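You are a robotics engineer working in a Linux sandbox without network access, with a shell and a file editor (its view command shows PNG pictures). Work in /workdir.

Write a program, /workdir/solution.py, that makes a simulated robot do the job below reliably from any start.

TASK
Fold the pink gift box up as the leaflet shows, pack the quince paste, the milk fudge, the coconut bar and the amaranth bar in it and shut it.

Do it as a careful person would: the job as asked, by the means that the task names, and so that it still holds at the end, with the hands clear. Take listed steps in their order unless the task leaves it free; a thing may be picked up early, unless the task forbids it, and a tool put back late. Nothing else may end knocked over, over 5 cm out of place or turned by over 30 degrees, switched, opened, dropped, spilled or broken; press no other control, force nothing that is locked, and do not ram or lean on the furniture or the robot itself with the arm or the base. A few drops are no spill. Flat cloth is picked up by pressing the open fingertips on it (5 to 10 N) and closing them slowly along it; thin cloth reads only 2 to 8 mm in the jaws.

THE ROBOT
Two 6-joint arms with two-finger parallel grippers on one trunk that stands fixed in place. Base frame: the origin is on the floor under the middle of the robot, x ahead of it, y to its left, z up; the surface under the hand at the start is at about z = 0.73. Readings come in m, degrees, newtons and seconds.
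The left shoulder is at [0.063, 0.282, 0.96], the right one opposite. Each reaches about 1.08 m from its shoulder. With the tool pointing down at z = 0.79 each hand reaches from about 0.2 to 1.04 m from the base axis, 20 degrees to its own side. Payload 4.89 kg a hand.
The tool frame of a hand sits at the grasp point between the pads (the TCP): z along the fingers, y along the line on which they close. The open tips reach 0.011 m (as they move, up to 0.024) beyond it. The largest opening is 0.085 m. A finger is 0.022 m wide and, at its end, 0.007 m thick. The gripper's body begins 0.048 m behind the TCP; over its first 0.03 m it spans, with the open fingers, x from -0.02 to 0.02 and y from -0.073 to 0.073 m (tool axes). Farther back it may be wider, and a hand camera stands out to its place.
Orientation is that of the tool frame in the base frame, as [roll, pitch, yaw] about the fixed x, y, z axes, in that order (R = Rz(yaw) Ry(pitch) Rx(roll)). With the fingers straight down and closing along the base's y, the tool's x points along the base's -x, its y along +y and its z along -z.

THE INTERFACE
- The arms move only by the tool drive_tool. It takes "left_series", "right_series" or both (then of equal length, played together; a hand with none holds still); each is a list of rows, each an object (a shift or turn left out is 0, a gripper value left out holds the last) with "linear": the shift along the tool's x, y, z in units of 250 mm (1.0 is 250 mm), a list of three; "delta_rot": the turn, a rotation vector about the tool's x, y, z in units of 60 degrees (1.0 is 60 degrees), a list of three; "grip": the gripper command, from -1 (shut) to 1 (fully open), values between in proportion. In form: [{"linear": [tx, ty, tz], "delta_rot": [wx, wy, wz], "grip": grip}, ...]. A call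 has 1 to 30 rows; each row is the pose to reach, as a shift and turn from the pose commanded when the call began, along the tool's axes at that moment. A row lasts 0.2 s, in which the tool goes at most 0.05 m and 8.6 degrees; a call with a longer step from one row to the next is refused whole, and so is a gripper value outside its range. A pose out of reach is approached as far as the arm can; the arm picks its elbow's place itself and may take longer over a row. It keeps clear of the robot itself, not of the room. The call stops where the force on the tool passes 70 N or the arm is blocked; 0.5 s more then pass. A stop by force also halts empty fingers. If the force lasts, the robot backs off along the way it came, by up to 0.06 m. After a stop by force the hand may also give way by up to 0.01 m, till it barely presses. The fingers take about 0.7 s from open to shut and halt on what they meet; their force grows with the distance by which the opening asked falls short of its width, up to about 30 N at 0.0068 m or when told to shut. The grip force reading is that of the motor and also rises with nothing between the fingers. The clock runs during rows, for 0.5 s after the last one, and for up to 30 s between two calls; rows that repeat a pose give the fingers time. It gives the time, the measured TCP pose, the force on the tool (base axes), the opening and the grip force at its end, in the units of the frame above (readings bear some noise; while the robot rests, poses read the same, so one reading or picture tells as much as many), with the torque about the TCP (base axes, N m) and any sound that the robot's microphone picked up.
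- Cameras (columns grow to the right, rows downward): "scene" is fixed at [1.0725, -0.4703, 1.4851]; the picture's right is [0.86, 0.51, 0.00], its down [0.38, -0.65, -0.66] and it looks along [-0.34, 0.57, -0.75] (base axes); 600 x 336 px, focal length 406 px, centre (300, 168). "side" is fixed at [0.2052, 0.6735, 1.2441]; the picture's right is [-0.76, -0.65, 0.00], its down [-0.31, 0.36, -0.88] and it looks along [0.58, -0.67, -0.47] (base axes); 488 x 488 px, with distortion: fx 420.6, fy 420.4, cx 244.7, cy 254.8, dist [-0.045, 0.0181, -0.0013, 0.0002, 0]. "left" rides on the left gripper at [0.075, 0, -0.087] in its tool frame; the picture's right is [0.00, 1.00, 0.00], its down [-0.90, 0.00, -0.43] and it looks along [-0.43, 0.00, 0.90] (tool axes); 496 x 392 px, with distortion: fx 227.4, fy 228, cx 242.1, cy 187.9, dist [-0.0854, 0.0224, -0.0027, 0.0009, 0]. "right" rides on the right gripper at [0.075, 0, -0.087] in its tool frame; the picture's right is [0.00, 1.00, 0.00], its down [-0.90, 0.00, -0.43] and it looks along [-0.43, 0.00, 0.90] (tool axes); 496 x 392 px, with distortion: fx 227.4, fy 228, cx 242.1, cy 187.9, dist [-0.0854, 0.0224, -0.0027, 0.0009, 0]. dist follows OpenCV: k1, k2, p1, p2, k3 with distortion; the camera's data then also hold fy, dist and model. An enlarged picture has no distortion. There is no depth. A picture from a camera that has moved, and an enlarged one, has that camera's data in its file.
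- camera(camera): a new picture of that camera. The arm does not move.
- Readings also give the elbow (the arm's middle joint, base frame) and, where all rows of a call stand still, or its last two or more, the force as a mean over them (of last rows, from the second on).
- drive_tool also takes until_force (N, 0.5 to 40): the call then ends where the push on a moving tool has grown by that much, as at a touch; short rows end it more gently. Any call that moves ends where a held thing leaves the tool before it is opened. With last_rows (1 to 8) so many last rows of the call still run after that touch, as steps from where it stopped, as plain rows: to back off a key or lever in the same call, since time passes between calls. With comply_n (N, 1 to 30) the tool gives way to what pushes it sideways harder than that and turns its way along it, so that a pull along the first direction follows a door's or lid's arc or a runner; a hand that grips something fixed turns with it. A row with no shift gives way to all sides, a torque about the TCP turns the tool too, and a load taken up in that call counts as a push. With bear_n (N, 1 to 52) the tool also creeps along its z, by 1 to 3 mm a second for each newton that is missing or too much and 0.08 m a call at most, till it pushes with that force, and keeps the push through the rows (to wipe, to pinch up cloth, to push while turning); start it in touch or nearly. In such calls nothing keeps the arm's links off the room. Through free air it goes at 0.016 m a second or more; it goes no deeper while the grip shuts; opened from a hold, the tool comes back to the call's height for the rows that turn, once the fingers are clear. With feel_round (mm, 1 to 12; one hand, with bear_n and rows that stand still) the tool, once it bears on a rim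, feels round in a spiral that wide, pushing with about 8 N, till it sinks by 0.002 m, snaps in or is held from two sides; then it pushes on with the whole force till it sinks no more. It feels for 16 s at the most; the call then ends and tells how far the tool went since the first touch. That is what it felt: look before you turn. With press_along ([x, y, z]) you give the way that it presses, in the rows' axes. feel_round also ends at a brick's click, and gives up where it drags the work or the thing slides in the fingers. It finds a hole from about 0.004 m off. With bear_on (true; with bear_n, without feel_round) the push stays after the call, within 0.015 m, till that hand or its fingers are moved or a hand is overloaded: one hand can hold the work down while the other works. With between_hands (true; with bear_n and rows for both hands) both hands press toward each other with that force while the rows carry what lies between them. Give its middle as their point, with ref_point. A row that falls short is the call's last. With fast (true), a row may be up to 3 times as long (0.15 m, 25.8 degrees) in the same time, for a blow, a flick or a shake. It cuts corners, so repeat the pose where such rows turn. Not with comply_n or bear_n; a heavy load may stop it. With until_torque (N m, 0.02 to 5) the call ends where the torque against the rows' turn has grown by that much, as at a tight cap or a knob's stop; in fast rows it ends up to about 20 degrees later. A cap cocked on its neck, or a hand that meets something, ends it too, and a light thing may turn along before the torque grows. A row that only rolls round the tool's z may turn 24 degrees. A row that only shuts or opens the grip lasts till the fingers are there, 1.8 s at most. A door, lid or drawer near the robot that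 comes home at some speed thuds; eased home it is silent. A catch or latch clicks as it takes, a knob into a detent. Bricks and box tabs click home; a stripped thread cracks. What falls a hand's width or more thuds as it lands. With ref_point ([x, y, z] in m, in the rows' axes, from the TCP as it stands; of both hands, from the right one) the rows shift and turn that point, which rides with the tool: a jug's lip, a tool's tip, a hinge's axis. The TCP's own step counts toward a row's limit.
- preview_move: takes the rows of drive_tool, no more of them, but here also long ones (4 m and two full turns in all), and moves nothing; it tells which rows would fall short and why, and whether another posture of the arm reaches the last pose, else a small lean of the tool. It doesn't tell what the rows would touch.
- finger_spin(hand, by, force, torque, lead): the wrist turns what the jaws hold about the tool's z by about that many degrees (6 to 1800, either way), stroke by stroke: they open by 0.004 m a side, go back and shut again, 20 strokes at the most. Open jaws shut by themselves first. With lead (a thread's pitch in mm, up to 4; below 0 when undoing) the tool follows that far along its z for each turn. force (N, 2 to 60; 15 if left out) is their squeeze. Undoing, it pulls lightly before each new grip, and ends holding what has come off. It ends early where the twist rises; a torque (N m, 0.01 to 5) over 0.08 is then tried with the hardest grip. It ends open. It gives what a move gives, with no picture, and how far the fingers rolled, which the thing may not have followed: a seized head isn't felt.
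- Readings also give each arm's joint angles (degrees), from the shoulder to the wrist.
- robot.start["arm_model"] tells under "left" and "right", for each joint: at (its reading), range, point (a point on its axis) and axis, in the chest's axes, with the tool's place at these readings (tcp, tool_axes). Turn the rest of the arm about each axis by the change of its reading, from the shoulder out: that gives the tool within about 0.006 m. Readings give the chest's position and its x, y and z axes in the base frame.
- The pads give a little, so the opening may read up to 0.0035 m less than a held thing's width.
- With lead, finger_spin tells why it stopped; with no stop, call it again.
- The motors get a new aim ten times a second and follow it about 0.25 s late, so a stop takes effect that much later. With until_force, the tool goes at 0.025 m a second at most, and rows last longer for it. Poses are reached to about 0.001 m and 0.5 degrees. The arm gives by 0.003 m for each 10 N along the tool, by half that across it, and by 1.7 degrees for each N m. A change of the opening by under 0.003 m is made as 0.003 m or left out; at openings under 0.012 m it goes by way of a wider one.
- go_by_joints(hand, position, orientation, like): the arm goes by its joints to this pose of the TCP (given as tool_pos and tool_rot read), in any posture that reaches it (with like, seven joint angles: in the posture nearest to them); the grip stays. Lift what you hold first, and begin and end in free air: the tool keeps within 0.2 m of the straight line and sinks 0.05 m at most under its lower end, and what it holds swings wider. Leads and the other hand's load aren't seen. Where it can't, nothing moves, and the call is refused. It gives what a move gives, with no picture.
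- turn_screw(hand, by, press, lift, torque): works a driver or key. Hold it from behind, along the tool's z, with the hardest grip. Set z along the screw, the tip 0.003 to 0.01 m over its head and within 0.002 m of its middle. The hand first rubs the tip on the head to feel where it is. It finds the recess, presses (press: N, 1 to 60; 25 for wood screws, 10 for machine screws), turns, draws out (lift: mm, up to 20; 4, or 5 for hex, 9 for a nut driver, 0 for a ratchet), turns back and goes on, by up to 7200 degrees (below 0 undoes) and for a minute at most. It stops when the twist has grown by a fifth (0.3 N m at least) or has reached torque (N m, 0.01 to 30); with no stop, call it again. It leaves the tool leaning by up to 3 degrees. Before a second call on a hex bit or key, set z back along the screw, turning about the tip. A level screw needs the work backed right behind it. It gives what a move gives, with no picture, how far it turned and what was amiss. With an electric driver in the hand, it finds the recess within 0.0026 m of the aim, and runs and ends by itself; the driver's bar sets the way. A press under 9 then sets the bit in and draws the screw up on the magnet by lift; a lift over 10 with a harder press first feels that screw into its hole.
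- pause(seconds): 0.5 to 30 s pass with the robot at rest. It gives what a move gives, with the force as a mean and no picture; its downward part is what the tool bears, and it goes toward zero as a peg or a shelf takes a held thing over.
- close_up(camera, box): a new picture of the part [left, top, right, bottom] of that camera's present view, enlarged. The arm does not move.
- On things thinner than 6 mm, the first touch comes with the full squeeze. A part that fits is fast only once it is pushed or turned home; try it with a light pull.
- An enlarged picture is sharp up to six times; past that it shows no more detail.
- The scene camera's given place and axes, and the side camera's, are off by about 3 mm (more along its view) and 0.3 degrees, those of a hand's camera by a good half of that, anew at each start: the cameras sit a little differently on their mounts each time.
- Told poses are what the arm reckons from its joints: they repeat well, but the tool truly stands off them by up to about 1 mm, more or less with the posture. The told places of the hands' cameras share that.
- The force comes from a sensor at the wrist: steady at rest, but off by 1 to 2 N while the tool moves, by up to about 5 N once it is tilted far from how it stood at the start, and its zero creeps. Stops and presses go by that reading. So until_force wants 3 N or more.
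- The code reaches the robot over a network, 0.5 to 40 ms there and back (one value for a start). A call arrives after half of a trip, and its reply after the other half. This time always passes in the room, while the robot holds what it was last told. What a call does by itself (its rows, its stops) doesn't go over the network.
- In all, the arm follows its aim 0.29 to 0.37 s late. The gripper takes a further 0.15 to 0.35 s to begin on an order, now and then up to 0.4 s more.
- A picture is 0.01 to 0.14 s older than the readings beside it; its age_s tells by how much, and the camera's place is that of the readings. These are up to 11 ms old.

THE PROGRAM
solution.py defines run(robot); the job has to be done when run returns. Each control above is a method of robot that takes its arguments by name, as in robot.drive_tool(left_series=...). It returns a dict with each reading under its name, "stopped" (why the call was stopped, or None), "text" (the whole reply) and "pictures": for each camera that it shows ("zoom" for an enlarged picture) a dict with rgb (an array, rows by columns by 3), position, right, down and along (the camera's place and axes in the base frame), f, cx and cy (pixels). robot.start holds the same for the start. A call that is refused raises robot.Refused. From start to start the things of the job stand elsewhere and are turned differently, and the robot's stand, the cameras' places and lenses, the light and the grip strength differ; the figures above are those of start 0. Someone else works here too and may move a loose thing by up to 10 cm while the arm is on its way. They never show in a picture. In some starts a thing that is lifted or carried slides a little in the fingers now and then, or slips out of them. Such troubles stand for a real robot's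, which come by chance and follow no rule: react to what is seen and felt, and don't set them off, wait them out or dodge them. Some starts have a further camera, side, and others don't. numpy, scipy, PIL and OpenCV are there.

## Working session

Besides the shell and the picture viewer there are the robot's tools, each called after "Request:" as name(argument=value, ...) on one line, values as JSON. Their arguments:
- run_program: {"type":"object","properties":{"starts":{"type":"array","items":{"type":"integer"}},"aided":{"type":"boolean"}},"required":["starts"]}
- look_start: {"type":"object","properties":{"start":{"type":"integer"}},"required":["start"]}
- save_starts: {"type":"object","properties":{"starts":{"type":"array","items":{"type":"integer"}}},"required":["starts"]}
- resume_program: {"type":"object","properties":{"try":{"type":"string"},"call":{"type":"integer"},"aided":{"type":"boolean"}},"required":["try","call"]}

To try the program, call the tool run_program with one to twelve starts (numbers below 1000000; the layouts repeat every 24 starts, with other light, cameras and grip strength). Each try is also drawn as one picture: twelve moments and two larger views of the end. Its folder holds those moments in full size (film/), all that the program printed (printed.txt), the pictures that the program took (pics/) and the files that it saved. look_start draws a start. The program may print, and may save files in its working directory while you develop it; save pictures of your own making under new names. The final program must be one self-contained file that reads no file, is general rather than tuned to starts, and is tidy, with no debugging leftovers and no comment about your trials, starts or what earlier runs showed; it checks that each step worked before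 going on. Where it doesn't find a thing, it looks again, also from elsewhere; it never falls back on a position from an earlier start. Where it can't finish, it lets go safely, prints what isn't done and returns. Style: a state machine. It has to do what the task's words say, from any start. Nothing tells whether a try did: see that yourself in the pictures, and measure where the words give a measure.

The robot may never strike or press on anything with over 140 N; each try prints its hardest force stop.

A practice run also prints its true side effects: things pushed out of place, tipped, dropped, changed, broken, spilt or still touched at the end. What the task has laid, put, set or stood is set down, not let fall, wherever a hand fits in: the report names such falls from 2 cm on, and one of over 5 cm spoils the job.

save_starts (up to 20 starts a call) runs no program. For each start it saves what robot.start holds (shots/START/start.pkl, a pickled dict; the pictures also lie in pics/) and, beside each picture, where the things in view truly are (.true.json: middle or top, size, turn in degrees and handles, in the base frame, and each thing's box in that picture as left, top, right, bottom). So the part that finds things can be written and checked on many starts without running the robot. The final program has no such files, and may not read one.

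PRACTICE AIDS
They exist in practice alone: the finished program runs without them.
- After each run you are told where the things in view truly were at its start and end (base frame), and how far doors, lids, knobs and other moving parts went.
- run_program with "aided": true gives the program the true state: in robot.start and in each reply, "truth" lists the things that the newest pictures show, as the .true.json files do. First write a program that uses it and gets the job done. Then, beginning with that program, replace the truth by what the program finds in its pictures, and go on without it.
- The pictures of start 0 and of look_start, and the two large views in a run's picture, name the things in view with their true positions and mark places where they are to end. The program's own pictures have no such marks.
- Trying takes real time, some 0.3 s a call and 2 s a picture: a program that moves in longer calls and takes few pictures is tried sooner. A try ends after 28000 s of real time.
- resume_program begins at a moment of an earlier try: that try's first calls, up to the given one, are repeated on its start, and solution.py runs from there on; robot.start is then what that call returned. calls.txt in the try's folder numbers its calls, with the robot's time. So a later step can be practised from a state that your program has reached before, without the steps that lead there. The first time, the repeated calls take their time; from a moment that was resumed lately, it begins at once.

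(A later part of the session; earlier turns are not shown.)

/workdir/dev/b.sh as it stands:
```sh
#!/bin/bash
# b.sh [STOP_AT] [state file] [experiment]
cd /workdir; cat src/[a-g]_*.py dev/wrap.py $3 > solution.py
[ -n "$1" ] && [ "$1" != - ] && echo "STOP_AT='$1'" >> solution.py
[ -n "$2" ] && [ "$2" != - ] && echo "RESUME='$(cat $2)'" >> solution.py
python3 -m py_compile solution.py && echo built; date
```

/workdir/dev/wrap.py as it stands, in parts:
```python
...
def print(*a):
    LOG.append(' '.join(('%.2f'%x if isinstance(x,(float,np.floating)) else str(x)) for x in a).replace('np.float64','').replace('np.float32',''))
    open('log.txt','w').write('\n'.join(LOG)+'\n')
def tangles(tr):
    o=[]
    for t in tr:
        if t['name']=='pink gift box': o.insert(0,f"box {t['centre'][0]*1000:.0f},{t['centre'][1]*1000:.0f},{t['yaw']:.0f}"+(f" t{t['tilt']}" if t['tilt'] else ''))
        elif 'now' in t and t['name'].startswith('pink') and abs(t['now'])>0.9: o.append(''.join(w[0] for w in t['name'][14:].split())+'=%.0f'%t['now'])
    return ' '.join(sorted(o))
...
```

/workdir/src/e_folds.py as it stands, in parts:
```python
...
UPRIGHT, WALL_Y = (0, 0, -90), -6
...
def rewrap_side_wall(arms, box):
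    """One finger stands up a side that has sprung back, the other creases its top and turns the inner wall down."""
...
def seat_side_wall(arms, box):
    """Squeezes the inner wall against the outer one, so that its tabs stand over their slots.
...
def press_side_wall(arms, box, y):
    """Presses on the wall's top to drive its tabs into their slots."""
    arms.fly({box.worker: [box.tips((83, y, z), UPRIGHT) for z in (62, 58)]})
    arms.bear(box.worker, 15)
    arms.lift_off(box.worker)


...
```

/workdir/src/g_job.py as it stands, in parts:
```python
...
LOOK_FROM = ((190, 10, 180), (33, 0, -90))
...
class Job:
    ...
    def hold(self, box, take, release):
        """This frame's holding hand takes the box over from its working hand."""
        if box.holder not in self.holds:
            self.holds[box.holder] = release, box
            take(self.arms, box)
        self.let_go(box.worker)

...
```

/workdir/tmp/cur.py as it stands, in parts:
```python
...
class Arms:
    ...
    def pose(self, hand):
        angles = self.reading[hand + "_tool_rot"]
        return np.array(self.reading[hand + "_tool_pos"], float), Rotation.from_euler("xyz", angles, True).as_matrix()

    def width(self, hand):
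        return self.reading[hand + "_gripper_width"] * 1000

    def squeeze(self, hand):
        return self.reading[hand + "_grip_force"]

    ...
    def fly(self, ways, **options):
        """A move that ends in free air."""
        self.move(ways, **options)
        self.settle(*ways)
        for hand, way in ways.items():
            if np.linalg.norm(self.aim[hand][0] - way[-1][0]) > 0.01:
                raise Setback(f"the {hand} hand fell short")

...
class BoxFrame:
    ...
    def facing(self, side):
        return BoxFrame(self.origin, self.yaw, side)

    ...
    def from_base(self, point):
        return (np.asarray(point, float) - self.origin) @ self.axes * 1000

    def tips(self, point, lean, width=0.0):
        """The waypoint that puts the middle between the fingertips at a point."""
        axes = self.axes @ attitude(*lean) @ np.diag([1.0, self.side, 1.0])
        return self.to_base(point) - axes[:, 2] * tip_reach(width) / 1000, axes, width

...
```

View /workdir/runs/118_start217/film.png

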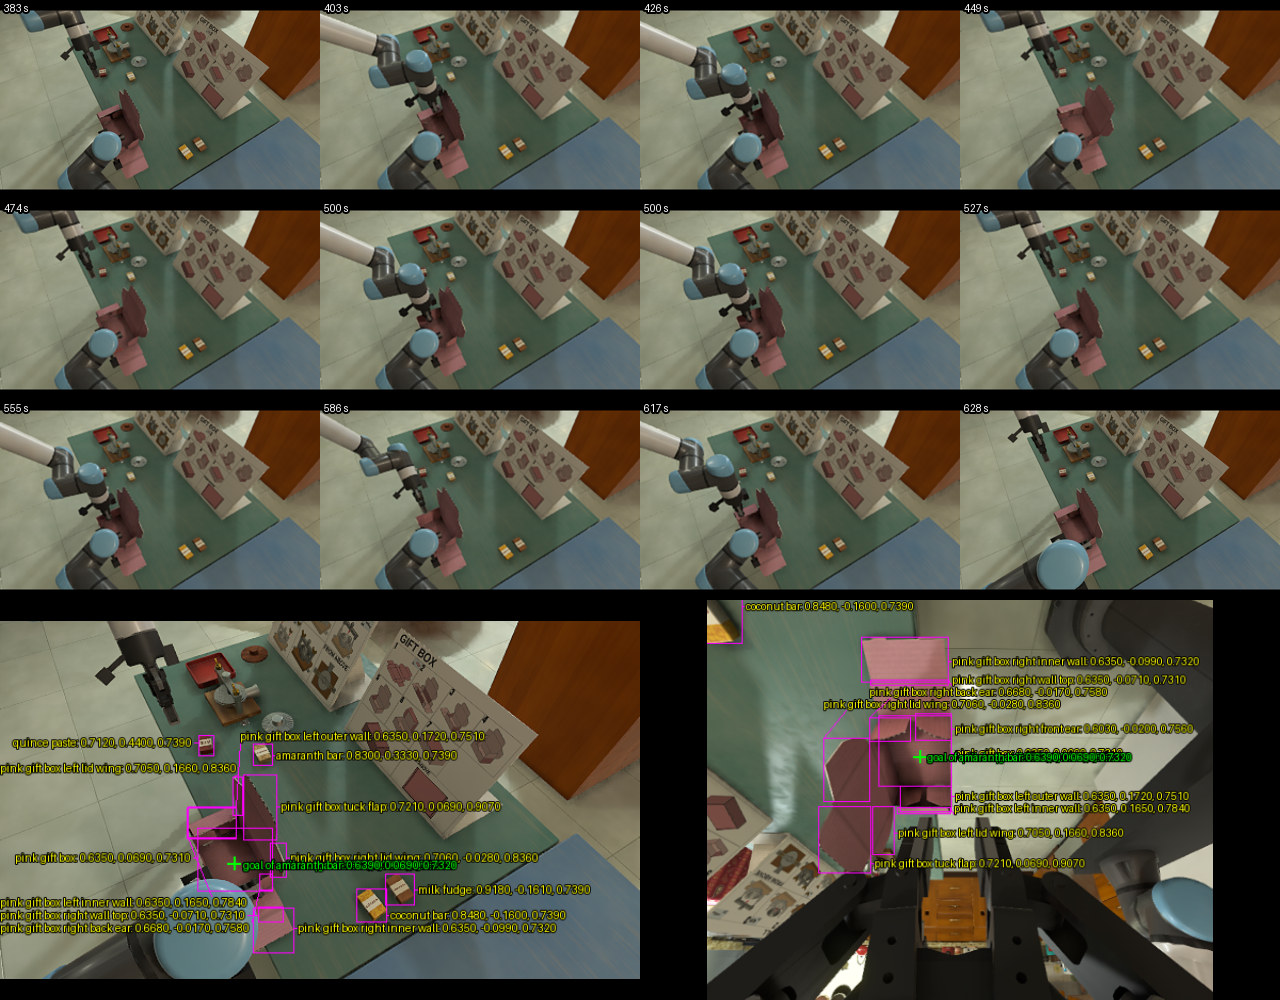

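```bash
cd /workdir; cat > dev/x116.py <<'E'

def show(job,spy,tag,hand='left'):
    spy.T={}
    for c in ('left','right','side'): spy.camera(camera=c)
    r=job.arms.reading
    print(tag,'tcp',job.box.facing(-1).from_base(job.arms.pose(hand)[0]).round(1),'w',job.arms.width(hand),'g',job.arms.squeeze(hand),'F',r[hand+'_ft_force'],'clicks',job.arms.clicks,tangles(spy.T.values()))
def experiment(job,spy):
    box=job.box.facing(-1); arms=job.arms
    job.hold(box, pinch_front_wall, release_front_wall)
    show(job,spy,'held')
    arms.fly({box.worker: [box.tips(*LOOK_FROM)]})
    move=arms.move; k=[0]
    def logged(*a,**kw):
        move(*a,**kw); k[0]+=1; show(job,spy,f'm{k[0]}')
    arms.move=logged
    rewrap_side_wall(arms,box)
    seat_side_wall(arms,box)
    arms.move=move
    press_side_wall(arms, box, WALL_Y)
    show(job,spy,'pressed')
E
ls runs/118_start217/*.b64; dev/b.sh - runs/118_start217/state_269.b64 dev/x116.py; head -5 runs/118_start217/calls.txt; sed -n 266,273p runs/118_start217/calls.txt
```

```text
runs/118_start217/state_255.b64
runs/118_start217/state_259.b64
runs/118_start217/state_269.b64
runs/118_start217/state_297.b64
runs/118_start217/state_322.b64
runs/118_start217/state_347.b64
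built
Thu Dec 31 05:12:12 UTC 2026
1 0.1 s camera
2 0.1 s camera
3 2.6 s drive_tool
4 3.6 s pause
5 3.6 s close_up
266 460.7 s close_up
267 466.8 s drive_tool
268 468.4 s drive_tool
269 469.4 s pause
270 469.4 s close_up
271 469.4 s close_up
272 473.8 s drive_tool
273 475.0 s drive_tool
```

Request:
resume_program(try="118_start217", call=271, aided=true)

```text
start 217: the program ran to its end; ended at 514 s after 63 calls; force stops 0; side effects: sweets box front is still touched; picture: runs/119_start217/film.png
truly, at the start (base frame, m): pink gift box middle [0.737, 0.099, 0.731], turned -124.0 degrees; quince paste middle [0.712, 0.44, 0.739], turned 75.0 degrees; pink gift box inside top [0.74, 0.097, 0.732], turned -124.0 degrees; milk fudge middle [0.975, -0.126, 0.739], turned -92.0 degrees; coconut bar middle [0.758, -0.179, 0.739], turned -55.0 degrees; amaranth bar middle [0.991, 0.227, 0.739], turned 178.0 degrees; pink gift box right inner wall middle [0.642, -0.04, 0.731], turned to 0.0 degrees (shut 90.0, open 0.0); pink gift box right wall top middle [0.658, -0.017, 0.731], turned to 0.0 degrees (shut 90.0, open 0.0); pink gift box right outer wall middle [0.674, 0.006, 0.731], turned to -0.0 degrees (shut 90.0, open 0.0); pink gift box right front ear middle [0.612, 0.054, 0.731], turned to -0.0 degrees (shut 90.0, open 0.0); pink gift box right back ear middle [0.741, -0.033, 0.731], turned to 0.0 degrees (shut 90.0, open 0.0); pink gift box right lid wing middle [0.814, -0.071, 0.731], turned to 0.0 degrees (shut 90.0, open 0.0); pink gift box front wall middle [0.671, 0.143, 0.731], turned to 0.0 degrees (shut 90.0, open 0.0); pink gift box left front ear middle [0.732, 0.231, 0.731], turned to -0.0 degrees (shut 90.0, open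 0.0); pink gift box back wall middle [0.803, 0.054, 0.731], turned to -0.0 degrees (shut 90.0, open 0.0); pink gift box lid middle [0.867, 0.01, 0.731], turned to -0.0 degrees (shut 90.0, open 0.0)
truly, at the end (base frame, m): pink gift box middle [0.636, 0.069, 0.731], turned -90.0 degrees; quince paste middle [0.712, 0.44, 0.739], turned 75.0 degrees; pink gift box inside top [0.64, 0.069, 0.732], turned -90.0 degrees; milk fudge middle [0.918, -0.161, 0.739], turned -90.0 degrees; coconut bar middle [0.848, -0.16, 0.739], turned -86.0 degrees; amaranth bar middle [0.83, 0.333, 0.739], turned -95.0 degrees; pink gift box left inner wall middle [0.636, 0.163, 0.783], turned to 74.6 degrees (shut 90.0, open 0.0); pink gift box front wall middle [0.582, 0.069, 0.757], turned to 89.7 degrees (shut 90.0, open 0.0); pink gift box right front ear middle [0.605, -0.02, 0.756], turned to 76.0 degrees (shut 90.0, open 0.0); pink gift box left wall top middle [0.636, 0.187, 0.774], turned to 39.3 degrees (shut 90.0, open 0.0); pink gift box left front ear middle [0.605, 0.153, 0.756], turned to 89.5 degrees (shut 90.0, open 0.0); pink gift box left outer wall middle [0.636, 0.171, 0.752], turned to 51.6 degrees (shut 90.0, open 0.0); pink gift box left back ear middle [0.669, 0.154, 0.758], turned to 87.7 degrees (shut 90.0, open 0.0); pink gift box left lid wing middle [0.71, 0.166, 0.835], turned to 0.0 degrees (shut 90.0, open 0.0); pink gift box right back ear middle [0.67, -0.016, 0.758], turned to 84.3 degrees (shut 90.0, open 0.0); pink gift box right outer wall middle [0.636, -0.043, 0.731], turned to 0.2 degrees (shut 90.0, open 0.0)
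truly, parts that move: pink gift box right inner wall turns from 90 (shut) to 0 (open) degrees: 0 at the start, 0 to 1 on the way, 1 at the end; pink gift box right wall top turns from 90 (shut) to 0 (open) degrees: 0 at the start, 0 to 0.9 on the way, 0.9 at the end; pink gift box right outer wall turns from 90 (shut) to 0 (open) degrees: -0 at the start, -0 to 0.4 on the way, 0.2 at the end; pink gift box right front ear turns from 90 (shut) to 0 (open) degrees: -0 at the start, -0 to 76 on the way, 76 at the end; pink gift box right back ear turns from 90 (shut) to 0 (open) degrees: 0 at the start, 0 to 84.3 on the way, 84.3 at the end; pink gift box right lid wing turns from 90 (shut) to 0 (open) degrees: 0 at the start, 0 to 0 on the way, 0 at the end; pink gift box front wall turns from 90 (shut) to 0 (open) degrees: 0 at the start, 0 to 90 on the way, 89.7 at the end; pink gift box left front ear turns from 90 (shut) to 0 (open) degrees: -0 at the start, -0 to 92.8 on the way, 89.5 at the end
```

```bash
cd /workdir; cat runs/119_start217/log.txt | sed 's/llw=[-0-9]* //; s/r[a-z]*=[-0-9]* *//g' | cut -c1-220
```

```text
   pinch_front_wall w=2.0 F=37.6
held tcp [199.5   5.7 200.1] w 0.00 g 26.40 F [-0.3, 0.8, 0.0] clicks 0 box 635,70,-90 bw=75 fw=90 l=-6 lfe=90 liw=73 
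m1 tcp [133.6  -5.5  67.7] w 53.60 g 0.00 F [0.5, 0.7, 0.5] clicks 0 box 635,70,-90 fw=90 lbe=88 lfe=90 liw=73 low=52 lwt=31 
m2 tcp [80.8 -5.6 68.1] w 53.60 g 0.00 F [0.1, 2.5, 0.1] clicks 0 box 635,70,-90 fw=90 lbe=89 lfe=90 liw=73 low=87 lwt=31 
   ! 286 rewrap_side_wall/logged row 16 (left hand): the held thing left the tool l:z0.799 w8.1 F0.3
m3 tcp [103.4  -6.1  69.3] w 8.10 g 0.40 F [-0.6, 2.0, 0.1] clicks 0 box 635,69,-90 fw=90 lbe=90 lfe=93 liw=73 low=90 lwt=31 
m4 tcp [103.4  -6.1  69.3] w 8.10 g 0.40 F [-0.6, 2.0, 0.1] clicks 0 box 635,69,-90 fw=90 lbe=90 lfe=93 liw=73 low=90 lwt=31 
m5 tcp [102.6  -5.8  65. ] w 10.40 g 10.80 F [-6.9, 1.3, 27.5] clicks 0 box 635,69,-90 fw=90 lbe=95 lfe=93 liw=63 low=91 lwt=52 
   ! 299 rewrap_side_wall/logged row 29 (left hand): the held thing left the tool l:z0.767 w22.7 F4.0
m6 tcp [76.2 -5.2 36.2] w 22.00 g 2.80 F [-0.6, 1.2, 4.0] clicks 0 box 636,69,-90 bw=78 fw=90 lbe=89 lfe=92 liw=113 low=90 lwt=46 
m7 tcp [76.2 -5.2 36.2] w 22.00 g 2.80 F [-0.6, 1.2, 4.0] clicks 0 box 636,69,-90 bw=78 fw=90 lbe=89 lfe=92 liw=113 low=90 lwt=46 
m8 tcp [83.4 -5.8 34.1] w 6.00 g 43.50 F [0.4, 2.8, 0.0] clicks 0 box 635,68,-90 bw=79 fw=90 lbe=90 lfe=90 liw=127 low=90 lwt=52 
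m9 tcp [86.3 -6.4 34.5] w 10.00 g 0.80 F [-0.4, -2.8, 0.5] clicks 0 box 635,71,-90 bw=80 fw=90 lbe=90 lfe=90 liw=126 low=90 lwt=52 
m10 tcp [85.8 -6.  28.4] w 10.00 g 0.20 F [-0.8, -0.1, 1.2] clicks 0 box 635,70,-90 bw=81 fw=90 lbe=90 lfe=90 liw=124 low=90 lwt=55 
m11 tcp [83.6 -6.  29.4] w 16.00 g 0.10 F [-0.9, -0.8, -0.2] clicks 0 box 635,69,-90 bw=82 fw=90 lbe=90 lfe=90 liw=118 low=90 lwt=55 
m12 tcp [83.5 -6.  86.3] w 16.00 g 0.00 F [-0.3, 0.2, 0.0] clicks 0 box 635,69,-90 fw=90 lbe=86 lfe=90 liw=73 low=52 lwt=39 
pressed tcp [82.9 -6.3 95.1] w 0.00 g 35.50 F [0.0, -0.4, -0.7] clicks 0 box 636,69,-90 fw=90 lbe=88 lfe=90 liw=75 low=52 lwt=39 
[514s #332] end
```

```bash
cd /workdir; cat src/[a-g]_*.py > solution.py; python3 -m py_compile solution.py; python3 -m pyflakes solution.py 2>/dev/null; cp solution.py final_v2.py; rm -rf src_v5; cp -r src src_v5; md5sum solution.py; wc -l solution.py; grep -n "print(" solution.py
```

```text
e924188bc36f3075da4bc4dadbb547c8  solution.py
1820 solution.py
1068:def footprint(frame, *bounds):
1079:    return max(sites, key=lambda site: min(room(footprint(site, -285, 285, 0, 215)), 50) - abs(site.origin[1]))
1174:        return footprint(self, -self.span / 2 - FINGER_ROOM - 8, self.span / 2 + FINGER_ROOM + 8, -16, 13)
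1178:        return np.vstack([footprint(self, -73, 73, -25 - self.tilt, 20),
1179:                          footprint(self, -22, 22, -100 - 2 * self.tilt, 0)])
1345:                print(f"{state.name}: {setback}")
1459:            allowed &= ~grown(self.grid.paint([footprint(self.box, -86, 86, -54, 54)]), 6)
1471:        free = grid.paint([footprint(box, -64, 64, -37, 37)]) & ~grid.paint(map(Sweet.outline, self.packed.values()))
1473:        views = self.eyes.look(footprint(box, -90, 90, -60, 60), box.worker)
1515:        outlines = [footprint(self.site, *zone) for zone in HAND_ZONES]
1529:        return self.grid.gauge(self.grid.paint([footprint(box, -90, 90, -56, 56), footprint(box, -122, 122, 48, 60)]))
1597:            found = confirm_sweet(*self.eyes.look(footprint(sweet, -55, 55, -45, 45), grip.hand), sweet)
1619:            if packed(footprint(self.box.facing(side), SLOT_X - 33, SLOT_X + 33, row - 14, row + 14)) > 0:
1766:        found = confirm_sweet(*self.eyes.look(footprint(box, -85, 85, -55, 55), hand), slot)
1814:        print("Not done:", ", ".join(part for step in STEPS for part in self.undone(step)))
```

Request:
run_program(starts=[224,225,226,227,228,229,230,231,232,233,234,235])

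```text
start 224: the program ran to its end; ended at 712 s after 393 calls; force stops 0; side effects: none; picture: runs/120_start224/film.png
truly, at the start (base frame, m): pink gift box middle [0.771, -0.033, 0.731], turned -111.0 degrees; quince paste middle [0.697, 0.208, 0.739], turned 113.0 degrees; pink gift box inside top [0.775, -0.035, 0.732], turned -111.0 degrees; milk fudge middle [0.896, -0.246, 0.739], turned -10.0 degrees; coconut bar middle [0.75, -0.302, 0.739], turned 3.0 degrees; amaranth bar middle [1.004, 0.172, 0.739], turned 73.0 degrees; pink gift box right inner wall middle [0.71, -0.19, 0.731], turned to 0.0 degrees (shut 90.0, open 0.0); pink gift box left front ear middle [0.737, 0.094, 0.731], turned to -0.0 degrees (shut 90.0, open 0.0); pink gift box right wall top middle [0.72, -0.164, 0.731], turned to 0.0 degrees (shut 90.0, open 0.0); pink gift box front wall middle [0.697, -0.005, 0.731], turned to 0.0 degrees (shut 90.0, open 0.0); pink gift box right outer wall middle [0.731, -0.138, 0.731], turned to -0.0 degrees (shut 90.0, open 0.0); pink gift box right front ear middle [0.66, -0.105, 0.731], turned to -0.0 degrees (shut 90.0, open 0.0); pink gift box right back ear middle [0.805, -0.161, 0.731], turned to 0.0 degrees (shut 90.0, open 0.0); pink gift box left outer wall middle [0.811, 0.071, 0.731], turned to -0.0 degrees (shut 90.0, open 0.0); pink gift box left wall top middle [0.821, 0.098, 0.731], turned to 0.0 degrees (shut 90.0, open 0.0); brass wing nut middle [0.84, 0.347, 0.83], turned -90.0 degrees
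truly, at the end (base frame, m): pink gift box middle [0.684, 0.0, 0.731], turned -90.0 degrees; quince paste middle [0.706, 0.041, 0.741], turned 90.0 degrees; pink gift box inside top [0.688, 0.0, 0.732], turned -90.0 degrees; milk fudge middle [0.707, -0.035, 0.741], turned -89.0 degrees; coconut bar middle [0.666, -0.041, 0.741], turned 90.0 degrees; amaranth bar middle [0.666, 0.037, 0.741], turned 90.0 degrees; pink gift box right wall top middle [0.684, -0.084, 0.783], turned to 90.6 degrees (shut 90.0, open 0.0); pink gift box left wall top middle [0.683, 0.083, 0.783], turned to 92.2 degrees (shut 90.0, open 0.0); pink gift box right back ear middle [0.714, -0.084, 0.755], turned to 89.5 degrees (shut 90.0, open 0.0); pink gift box right outer wall middle [0.684, -0.086, 0.757], turned to 89.5 degrees (shut 90.0, open 0.0); pink gift box right lid wing middle [0.682, -0.078, 0.763], turned to 88.3 degrees (shut 90.0, open 0.0); pink gift box right inner wall middle [0.684, -0.081, 0.757], turned to 89.1 degrees (shut 90.0, open 0.0); pink gift box left lid wing middle [0.682, 0.078, 0.763], turned to 87.7 degrees (shut 90.0, open 0.0); pink gift box left outer wall middle [0.683, 0.086, 0.757], turned to 89.5 degrees (shut 90.0, open 0.0); pink gift box right front ear middle [0.653, -0.084, 0.756], turned to 89.5 degrees (shut 90.0, open 0.0); pink gift box left inner wall middle [0.683, 0.081, 0.757], turned to 88.0 degrees (shut 90.0, open 0.0)
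truly, parts that move: pink gift box right inner wall turns from 90 (shut) to 0 (open) degrees: 0 at the start, 0 to 105.2 on the way, 89.1 at the end; pink gift box left front ear turns from 90 (shut) to 0 (open) degrees: -0 at the start, -27.7 to 157.4 on the way, 89.5 at the end; pink gift box right wall top turns from 90 (shut) to 0 (open) degrees: 0 at the start, -0.1 to 102.2 on the way, 90.6 at the end; pink gift box front wall turns from 90 (shut) to 0 (open) degrees: 0 at the start, 0 to 150 on the way, 89.2 at the end; pink gift box right outer wall turns from 90 (shut) to 0 (open) degrees: -0 at the start, -0 to 90.5 on the way, 89.5 at the end; pink gift box right front ear turns from 90 (shut) to 0 (open) degrees: -0 at the start, -27.7 to 161.2 on the way, 89.5 at the end; pink gift box right back ear turns from 90 (shut) to 0 (open) degrees: 0 at the start, -27.8 to 148.9 on the way, 89.5 at the end; pink gift box left outer wall turns from 90 (shut) to 0 (open) degrees: -0 at the start, -0 to 90.5 on the way, 89.5 at the end

start 225: the program ran to its end; ended at 707 s after 410 calls; force stops 0; side effects: none; picture: runs/120_start225/film.png
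truly, at the start (base frame, m): pink gift box middle [0.826, -0.011, 0.731], turned 96.0 degrees; quince paste middle [0.624, 0.314, 0.739], turned 10.0 degrees; pink gift box inside top [0.822, -0.012, 0.732], turned 96.0 degrees; milk fudge middle [0.802, -0.267, 0.739], turned 130.0 degrees; coconut bar middle [0.626, -0.275, 0.739], turned -68.0 degrees; amaranth bar middle [0.679, 0.181, 0.739], turned -30.0 degrees; brass wing nut middle [0.74, 0.397, 0.83], turned -90.0 degrees; mill bridge middle [0.74, 0.461, 0.819], turned -90.0 degrees; pink gift box left lid wing middle [0.678, -0.125, 0.731], turned to 0.0 degrees (shut 90.0, open 0.0); brass wing nut middle [0.74, 0.525, 0.83], turned -90.0 degrees; pink gift box tuck flap middle [0.595, -0.037, 0.731], turned to -0.0 degrees (shut 90.0, open 0.0); new grinding disc middle [0.82, 0.321, 0.742], turned -90.0 degrees; pink gift box left back ear middle [0.76, -0.126, 0.731], turned to 0.0 degrees (shut 90.0, open 0.0); pink gift box lid middle [0.669, -0.029, 0.731], turned to -0.0 degrees (shut 90.0, open 0.0); pink gift box right lid wing middle [0.657, 0.067, 0.731], turned to 0.0 degrees (shut 90.0, open 0.0); pink gift box right back ear middle [0.737, 0.086, 0.731], turned to 0.0 degrees (shut 90.0, open 0.0)
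truly, at the end (base frame, m): pink gift box middle [0.587, -0.001, 0.731], turned -90.0 degrees; quince paste middle [0.608, 0.038, 0.741], turned 90.0 degrees; pink gift box inside top [0.591, -0.001, 0.732], turned -90.0 degrees; milk fudge middle [0.607, -0.038, 0.741], turned 90.0 degrees; coconut bar middle [0.565, -0.042, 0.741], turned -91.0 degrees; amaranth bar middle [0.566, 0.035, 0.741], turned -90.0 degrees; pink gift box right wall top middle [0.587, -0.085, 0.783], turned to 90.2 degrees (shut 90.0, open 0.0); pink gift box left wall top middle [0.588, 0.082, 0.783], turned to 90.9 degrees (shut 90.0, open 0.0); pink gift box right back ear middle [0.617, -0.085, 0.755], turned to 89.5 degrees (shut 90.0, open 0.0); pink gift box right outer wall middle [0.587, -0.088, 0.757], turned to 89.5 degrees (shut 90.0, open 0.0); pink gift box right lid wing middle [0.586, -0.079, 0.763], turned to 88.8 degrees (shut 90.0, open 0.0); pink gift box right inner wall middle [0.587, -0.082, 0.757], turned to 89.0 degrees (shut 90.0, open 0.0); pink gift box left lid wing middle [0.586, 0.077, 0.763], turned to 87.7 degrees (shut 90.0, open 0.0); pink gift box left outer wall middle [0.588, 0.085, 0.757], turned to 89.5 degrees (shut 90.0, open 0.0); pink gift box right front ear middle [0.556, -0.085, 0.756], turned to 89.5 degrees (shut 90.0, open 0.0); pink gift box left inner wall middle [0.588, 0.08, 0.757], turned to 89.4 degrees (shut 90.0, open 0.0)
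truly, parts that move: pink gift box left lid wing turns from 90 (shut) to 0 (open) degrees: 0 at the start, 0 to 143.3 on the way, 87.7 at the end; pink gift box tuck flap turns from 90 (shut) to 0 (open) degrees: -0 at the start, -0.2 to 108.3 on the way, 89.8 at the end; pink gift box left back ear turns from 90 (shut) to 0 (open) degrees: 0 at the start, -27.7 to 151.8 on the way, 89.5 at the end; pink gift box lid turns from 90 (shut) to 0 (open) degrees: -0 at the start, -35.6 to 89.7 on the way, 89.7 at the end; pink gift box right lid wing turns from 90 (shut) to 0 (open) degrees: 0 at the start, 0 to 140.8 on the way, 88.8 at the end; pink gift box right back ear turns from 90 (shut) to 0 (open) degrees: 0 at the start, -27.7 to 149.3 on the way, 89.5 at the end; pink gift box right outer wall turns from 90 (shut) to 0 (open) degrees: -0 at the start, -0 to 90.5 on the way, 89.5 at the end; pink gift box right wall top turns from 90 (shut) to 0 (open) degrees: 0 at the start, -0.1 to 102 on the way, 90.2 at the end

start 226: the program ran to its end; ended at 697 s after 397 calls; force stops 0; side effects: none; picture: runs/120_start226/film.png
truly, at the start (base frame, m): pink gift box middle [0.688, -0.105, 0.731], turned -84.0 degrees; quince paste middle [0.919, 0.088, 0.739], turned 30.0 degrees; pink gift box inside top [0.692, -0.105, 0.732], turned -84.0 degrees; milk fudge middle [0.74, -0.383, 0.739], turned 2.0 degrees; coconut bar middle [0.881, -0.323, 0.739], turned 100.0 degrees; amaranth bar middle [0.748, 0.147, 0.739], turned -9.0 degrees; pink gift box left inner wall middle [0.671, 0.062, 0.731], turned to 0.0 degrees (shut 90.0, open 0.0); pink gift box left front ear middle [0.6, -0.007, 0.731], turned to -0.0 degrees (shut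 90.0, open 0.0); pink gift box left wall top middle [0.674, 0.034, 0.731], turned to 0.0 degrees (shut 90.0, open 0.0); pink gift box left outer wall middle [0.677, 0.006, 0.731], turned to -0.0 degrees (shut 90.0, open 0.0); brass wing nut middle [0.79, 0.297, 0.83], turned -90.0 degrees; pink gift box right front ear middle [0.622, -0.219, 0.731], turned to -0.0 degrees (shut 90.0, open 0.0); pink gift box left back ear middle [0.755, 0.009, 0.731], turned to 0.0 degrees (shut 90.0, open 0.0); mill bridge middle [0.79, 0.361, 0.819], turned -90.0 degrees; pink gift box right inner wall middle [0.706, -0.273, 0.731], turned to 0.0 degrees (shut 90.0, open 0.0); pink gift box front wall middle [0.61, -0.114, 0.731], turned to 0.0 degrees (shut 90.0, open 0.0)
truly, at the end (base frame, m): pink gift box middle [0.633, -0.101, 0.731], turned -90.0 degrees; quince paste middle [0.653, -0.06, 0.741], turned 89.0 degrees; pink gift box inside top [0.637, -0.101, 0.732], turned -90.0 degrees; milk fudge middle [0.654, -0.137, 0.741], turned -90.0 degrees; coconut bar middle [0.612, -0.14, 0.741], turned 90.0 degrees; amaranth bar middle [0.612, -0.063, 0.741], turned -90.0 degrees; pink gift box right wall top middle [0.633, -0.184, 0.783], turned to 91.8 degrees (shut 90.0, open 0.0); pink gift box left wall top middle [0.634, -0.017, 0.783], turned to 89.0 degrees (shut 90.0, open 0.0); pink gift box right back ear middle [0.663, -0.184, 0.755], turned to 89.5 degrees (shut 90.0, open 0.0); pink gift box right outer wall middle [0.633, -0.187, 0.757], turned to 89.5 degrees (shut 90.0, open 0.0); pink gift box right lid wing middle [0.631, -0.179, 0.764], turned to 87.9 degrees (shut 90.0, open 0.0); pink gift box right inner wall middle [0.633, -0.182, 0.757], turned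 to 88.3 degrees (shut 90.0, open 0.0); pink gift box left lid wing middle [0.632, -0.023, 0.764], turned to 88.7 degrees (shut 90.0, open 0.0); pink gift box left outer wall middle [0.634, -0.015, 0.757], turned to 89.5 degrees (shut 90.0, open 0.0); pink gift box right front ear middle [0.603, -0.184, 0.756], turned to 89.5 degrees (shut 90.0, open 0.0); pink gift box left inner wall middle [0.634, -0.02, 0.758], turned to 90.2 degrees (shut 90.0, open 0.0)
truly, parts that move: pink gift box left inner wall turns from 90 (shut) to 0 (open) degrees: 0 at the start, 0 to 108.1 on the way, 90.2 at the end; pink gift box left front ear turns from 90 (shut) to 0 (open) degrees: -0 at the start, -25.7 to 158.7 on the way, 89.5 at the end; pink gift box left wall top turns from 90 (shut) to 0 (open) degrees: 0 at the start, -0.1 to 103 on the way, 89 at the end; pink gift box left outer wall turns from 90 (shut) to 0 (open) degrees: -0 at the start, -0 to 90.5 on the way, 89.5 at the end; pink gift box right front ear turns from 90 (shut) to 0 (open) degrees: -0 at the start, -25.7 to 159 on the way, 89.5 at the end; pink gift box left back ear turns from 90 (shut) to 0 (open) degrees: 0 at the start, -27.7 to 150 on the way, 89.5 at the end; pink gift box right inner wall turns from 90 (shut) to 0 (open) degrees: 0 at the start, 0 to 105.4 on the way, 88.3 at the end; pink gift box front wall turns from 90 (shut) to 0 (open) degrees: 0 at the start, 0 to 148.3 on the way, 89.2 at the end
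PACK: the coconut bar is not where it was

start 227: the program ran to its end; ended at 633 s after 356 calls; force stops 0; side effects: none; picture: runs/120_start227/film.png
truly, at the start (base frame, m): pink gift box middle [0.686, 0.089, 0.731], turned -93.0 degrees; quince paste middle [0.704, 0.414, 0.739], turned 1.0 degrees; pink gift box inside top [0.69, 0.089, 0.732], turned -93.0 degrees; milk fudge middle [0.861, -0.141, 0.739], turned 87.0 degrees; coconut bar middle [0.67, -0.191, 0.739], turned 150.0 degrees; amaranth bar middle [0.921, 0.273, 0.739], turned 64.0 degrees; brass wing nut middle [0.79, 0.497, 0.83], turned -90.0 degrees; pink gift box left inner wall middle [0.696, 0.257, 0.731], turned to 0.0 degrees (shut 90.0, open 0.0); mill bridge middle [0.79, 0.561, 0.819], turned -90.0 degrees; pink gift box left wall top middle [0.694, 0.229, 0.731], turned to 0.0 degrees (shut 90.0, open 0.0); pink gift box right inner wall middle [0.677, -0.079, 0.731], turned to 0.0 degrees (shut 90.0, open 0.0); pink gift box left front ear middle [0.614, 0.2, 0.731], turned to -0.0 degrees (shut 90.0, open 0.0); pink gift box left outer wall middle [0.692, 0.201, 0.731], turned to -0.0 degrees (shut 90.0, open 0.0); pink gift box right wall top middle [0.678, -0.051, 0.731], turned to 0.0 degrees (shut 90.0, open 0.0); brass wing nut middle [0.79, 0.625, 0.83], turned -90.0 degrees; pink gift box left back ear middle [0.77, 0.191, 0.731], turned to 0.0 degrees (shut 90.0, open 0.0)
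truly, at the end (base frame, m): pink gift box middle [0.637, 0.084, 0.731], turned -90.0 degrees; quince paste middle [0.659, 0.126, 0.741], turned -90.0 degrees; pink gift box inside top [0.641, 0.084, 0.732], turned -90.0 degrees; milk fudge middle [0.66, 0.049, 0.741], turned 91.0 degrees; coconut bar middle [0.62, 0.043, 0.741], turned 90.0 degrees; amaranth bar middle [0.619, 0.12, 0.741], turned 90.0 degrees; pink gift box left wall top middle [0.636, 0.167, 0.783], turned to 94.2 degrees (shut 90.0, open 0.0); pink gift box right wall top middle [0.637, 0.0, 0.783], turned to 91.8 degrees (shut 90.0, open 0.0); pink gift box left back ear middle [0.666, 0.167, 0.755], turned to 89.5 degrees (shut 90.0, open 0.0); pink gift box left outer wall middle [0.636, 0.17, 0.757], turned to 89.5 degrees (shut 90.0, open 0.0); pink gift box left lid wing middle [0.634, 0.162, 0.763], turned to 87.9 degrees (shut 90.0, open 0.0); pink gift box left inner wall middle [0.636, 0.165, 0.757], turned to 85.9 degrees (shut 90.0, open 0.0); pink gift box left front ear middle [0.605, 0.167, 0.756], turned to 89.5 degrees (shut 90.0, open 0.0); pink gift box right lid wing middle [0.635, 0.005, 0.763], turned to 87.8 degrees (shut 90.0, open 0.0); pink gift box right outer wall middle [0.637, -0.002, 0.757], turned to 89.5 degrees (shut 90.0, open 0.0); pink gift box right inner wall middle [0.637, 0.002, 0.757], turned to 88.3 degrees (shut 90.0, open 0.0)
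truly, parts that move: pink gift box left inner wall turns from 90 (shut) to 0 (open) degrees: 0 at the start, 0 to 107 on the way, 85.9 at the end; pink gift box left wall top turns from 90 (shut) to 0 (open) degrees: 0 at the start, -0.1 to 101.4 on the way, 94.2 at the end; pink gift box right inner wall turns from 90 (shut) to 0 (open) degrees: 0 at the start, 0 to 107.9 on the way, 88.3 at the end; pink gift box left front ear turns from 90 (shut) to 0 (open) degrees: -0 at the start, -27.7 to 159.3 on the way, 89.5 at the end; pink gift box left outer wall turns from 90 (shut) to 0 (open) degrees: -0 at the start, -0 to 90.4 on the way, 89.5 at the end; pink gift box right wall top turns from 90 (shut) to 0 (open) degrees: 0 at the start, -0.1 to 102.8 on the way, 91.8 at the end; pink gift box left back ear turns from 90 (shut) to 0 (open) degrees: 0 at the start, -27.7 to 152.5 on the way, 89.5 at the end; pink gift box right back ear turns from 90 (shut) to 0 (open) degrees: 0 at the start, -27.7 to 148.2 on the way, 89.5 at the end
PACK: the sweet has slipped out of the fingers

start 228: the program ran to its end; ended at 673 s after 385 calls; force stops 0; side effects: none; picture: runs/120_start228/film.png
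truly, at the start (base frame, m): pink gift box middle [0.721, 0.05, 0.731], turned -53.0 degrees; quince paste middle [0.822, 0.201, 0.741], turned 76.0 degrees; pink gift box inside top [0.724, 0.053, 0.732], turned -53.0 degrees; milk fudge middle [0.802, -0.273, 0.739], turned -148.0 degrees; coconut bar middle [0.641, -0.238, 0.739], turned -169.0 degrees; amaranth bar middle [0.659, 0.338, 0.739], turned -87.0 degrees; pink gift box left inner wall middle [0.62, 0.185, 0.731], turned to -0.0 degrees (shut 90.0, open 0.0); pink gift box left wall top middle [0.637, 0.163, 0.731], turned to -0.0 degrees (shut 90.0, open 0.0); pink gift box left front ear middle [0.594, 0.089, 0.731], turned to -0.0 degrees (shut 90.0, open 0.0); pink gift box left outer wall middle [0.654, 0.14, 0.731], turned to 0.0 degrees (shut 90.0, open 0.0); pink gift box left back ear middle [0.719, 0.182, 0.731], turned to 0.0 degrees (shut 90.0, open 0.0); pink gift box right front ear middle [0.722, -0.082, 0.731], turned to -0.0 degrees (shut 90.0, open 0.0); pink gift box front wall middle [0.657, 0.003, 0.731], turned to -0.0 degrees (shut 90.0, open 0.0); brass wing nut middle [0.79, 0.397, 0.83], turned -90.0 degrees; pink gift box left lid wing middle [0.791, 0.223, 0.731], turned to 0.0 degrees (shut 90.0, open 0.0); pink gift box back wall middle [0.784, 0.098, 0.731], turned to -0.0 degrees (shut 90.0, open 0.0)
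truly, at the end (base frame, m): pink gift box middle [0.633, -0.002, 0.731], turned -90.0 degrees; quince paste middle [0.652, 0.041, 0.741], turned 90.0 degrees; pink gift box inside top [0.637, -0.002, 0.732], turned -90.0 degrees; milk fudge middle [0.651, -0.036, 0.741], turned -90.0 degrees; coconut bar middle [0.61, -0.038, 0.741], turned -89.0 degrees; amaranth bar middle [0.611, 0.037, 0.741], turned -90.0 degrees; pink gift box right wall top middle [0.634, -0.086, 0.783], turned to 90.4 degrees (shut 90.0, open 0.0); pink gift box left wall top middle [0.633, 0.081, 0.783], turned to 87.9 degrees (shut 90.0, open 0.0); pink gift box right back ear middle [0.663, -0.086, 0.755], turned to 89.5 degrees (shut 90.0, open 0.0); pink gift box right outer wall middle [0.634, -0.088, 0.757], turned to 89.5 degrees (shut 90.0, open 0.0); pink gift box right lid wing middle [0.631, -0.081, 0.765], turned to 88.2 degrees (shut 90.0, open 0.0); pink gift box right inner wall middle [0.634, -0.084, 0.757], turned to 89.4 degrees (shut 90.0, open 0.0); pink gift box right front ear middle [0.603, -0.086, 0.756], turned to 89.5 degrees (shut 90.0, open 0.0); pink gift box left lid wing middle [0.631, 0.076, 0.765], turned to 87.7 degrees (shut 90.0, open 0.0); pink gift box left outer wall middle [0.633, 0.084, 0.757], turned to 89.5 degrees (shut 90.0, open 0.0); pink gift box left inner wall middle [0.633, 0.079, 0.758], turned to 92.3 degrees (shut 90.0, open 0.0)
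truly, parts that move: pink gift box left inner wall turns from 90 (shut) to 0 (open) degrees: -0 at the start, -0 to 104.1 on the way, 92.3 at the end; pink gift box left wall top turns from 90 (shut) to 0 (open) degrees: -0 at the start, -0.1 to 102.6 on the way, 87.9 at the end; pink gift box left front ear turns from 90 (shut) to 0 (open) degrees: -0 at the start, -27.7 to 158.5 on the way, 89.5 at the end; pink gift box left outer wall turns from 90 (shut) to 0 (open) degrees: 0 at the start, 0 to 90.5 on the way, 89.5 at the end; pink gift box left back ear turns from 90 (shut) to 0 (open) degrees: 0 at the start, -27.7 to 147.5 on the way, 89.5 at the end; pink gift box right front ear turns from 90 (shut) to 0 (open) degrees: -0 at the start, -27.7 to 161.5 on the way, 89.5 at the end; pink gift box front wall turns from 90 (shut) to 0 (open) degrees: -0 at the start, -0 to 149.5 on the way, 89.2 at the end; pink gift box left lid wing turns from 90 (shut) to 0 (open) degrees: 0 at the start, 0 to 138.2 on the way, 87.7 at the end
PACK: the milk fudge is not where it was

start 229: the program ran to its end; ended at 615 s after 350 calls; force stops 1, the hardest at 70 N; side effects: none; picture: runs/120_start229/film.png
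truly, at the start (base frame, m): pink gift box middle [0.726, -0.032, 0.731], turned -68.0 degrees; quince paste middle [0.704, 0.214, 0.739], turned 148.0 degrees; pink gift box inside top [0.73, -0.03, 0.732], turned -68.0 degrees; milk fudge middle [0.743, -0.29, 0.739], turned 158.0 degrees; coconut bar middle [0.645, -0.258, 0.739], turned 111.0 degrees; amaranth bar middle [0.705, 0.318, 0.739], turned 65.0 degrees; pink gift box right front ear middle [0.694, -0.16, 0.731], turned to -0.0 degrees (shut 90.0, open 0.0); pink gift box front wall middle [0.653, -0.062, 0.731], turned to 0.0 degrees (shut 90.0, open 0.0); pink gift box right wall top middle [0.779, -0.162, 0.731], turned to 0.0 degrees (shut 90.0, open 0.0); pink gift box right outer wall middle [0.769, -0.135, 0.731], turned to -0.0 degrees (shut 90.0, open 0.0); pink gift box right inner wall middle [0.79, -0.187, 0.731], turned to 0.0 degrees (shut 90.0, open 0.0); pink gift box left inner wall middle [0.663, 0.124, 0.731], turned to 0.0 degrees (shut 90.0, open 0.0); pink gift box left front ear middle [0.614, 0.038, 0.731], turned to -0.0 degrees (shut 90.0, open 0.0); pink gift box left wall top middle [0.673, 0.098, 0.731], turned to 0.0 degrees (shut 90.0, open 0.0); pink gift box right back ear middle [0.839, -0.101, 0.731], turned to 0.0 degrees (shut 90.0, open 0.0); pink gift box left outer wall middle [0.684, 0.072, 0.731], turned to -0.0 degrees (shut 90.0, open 0.0)
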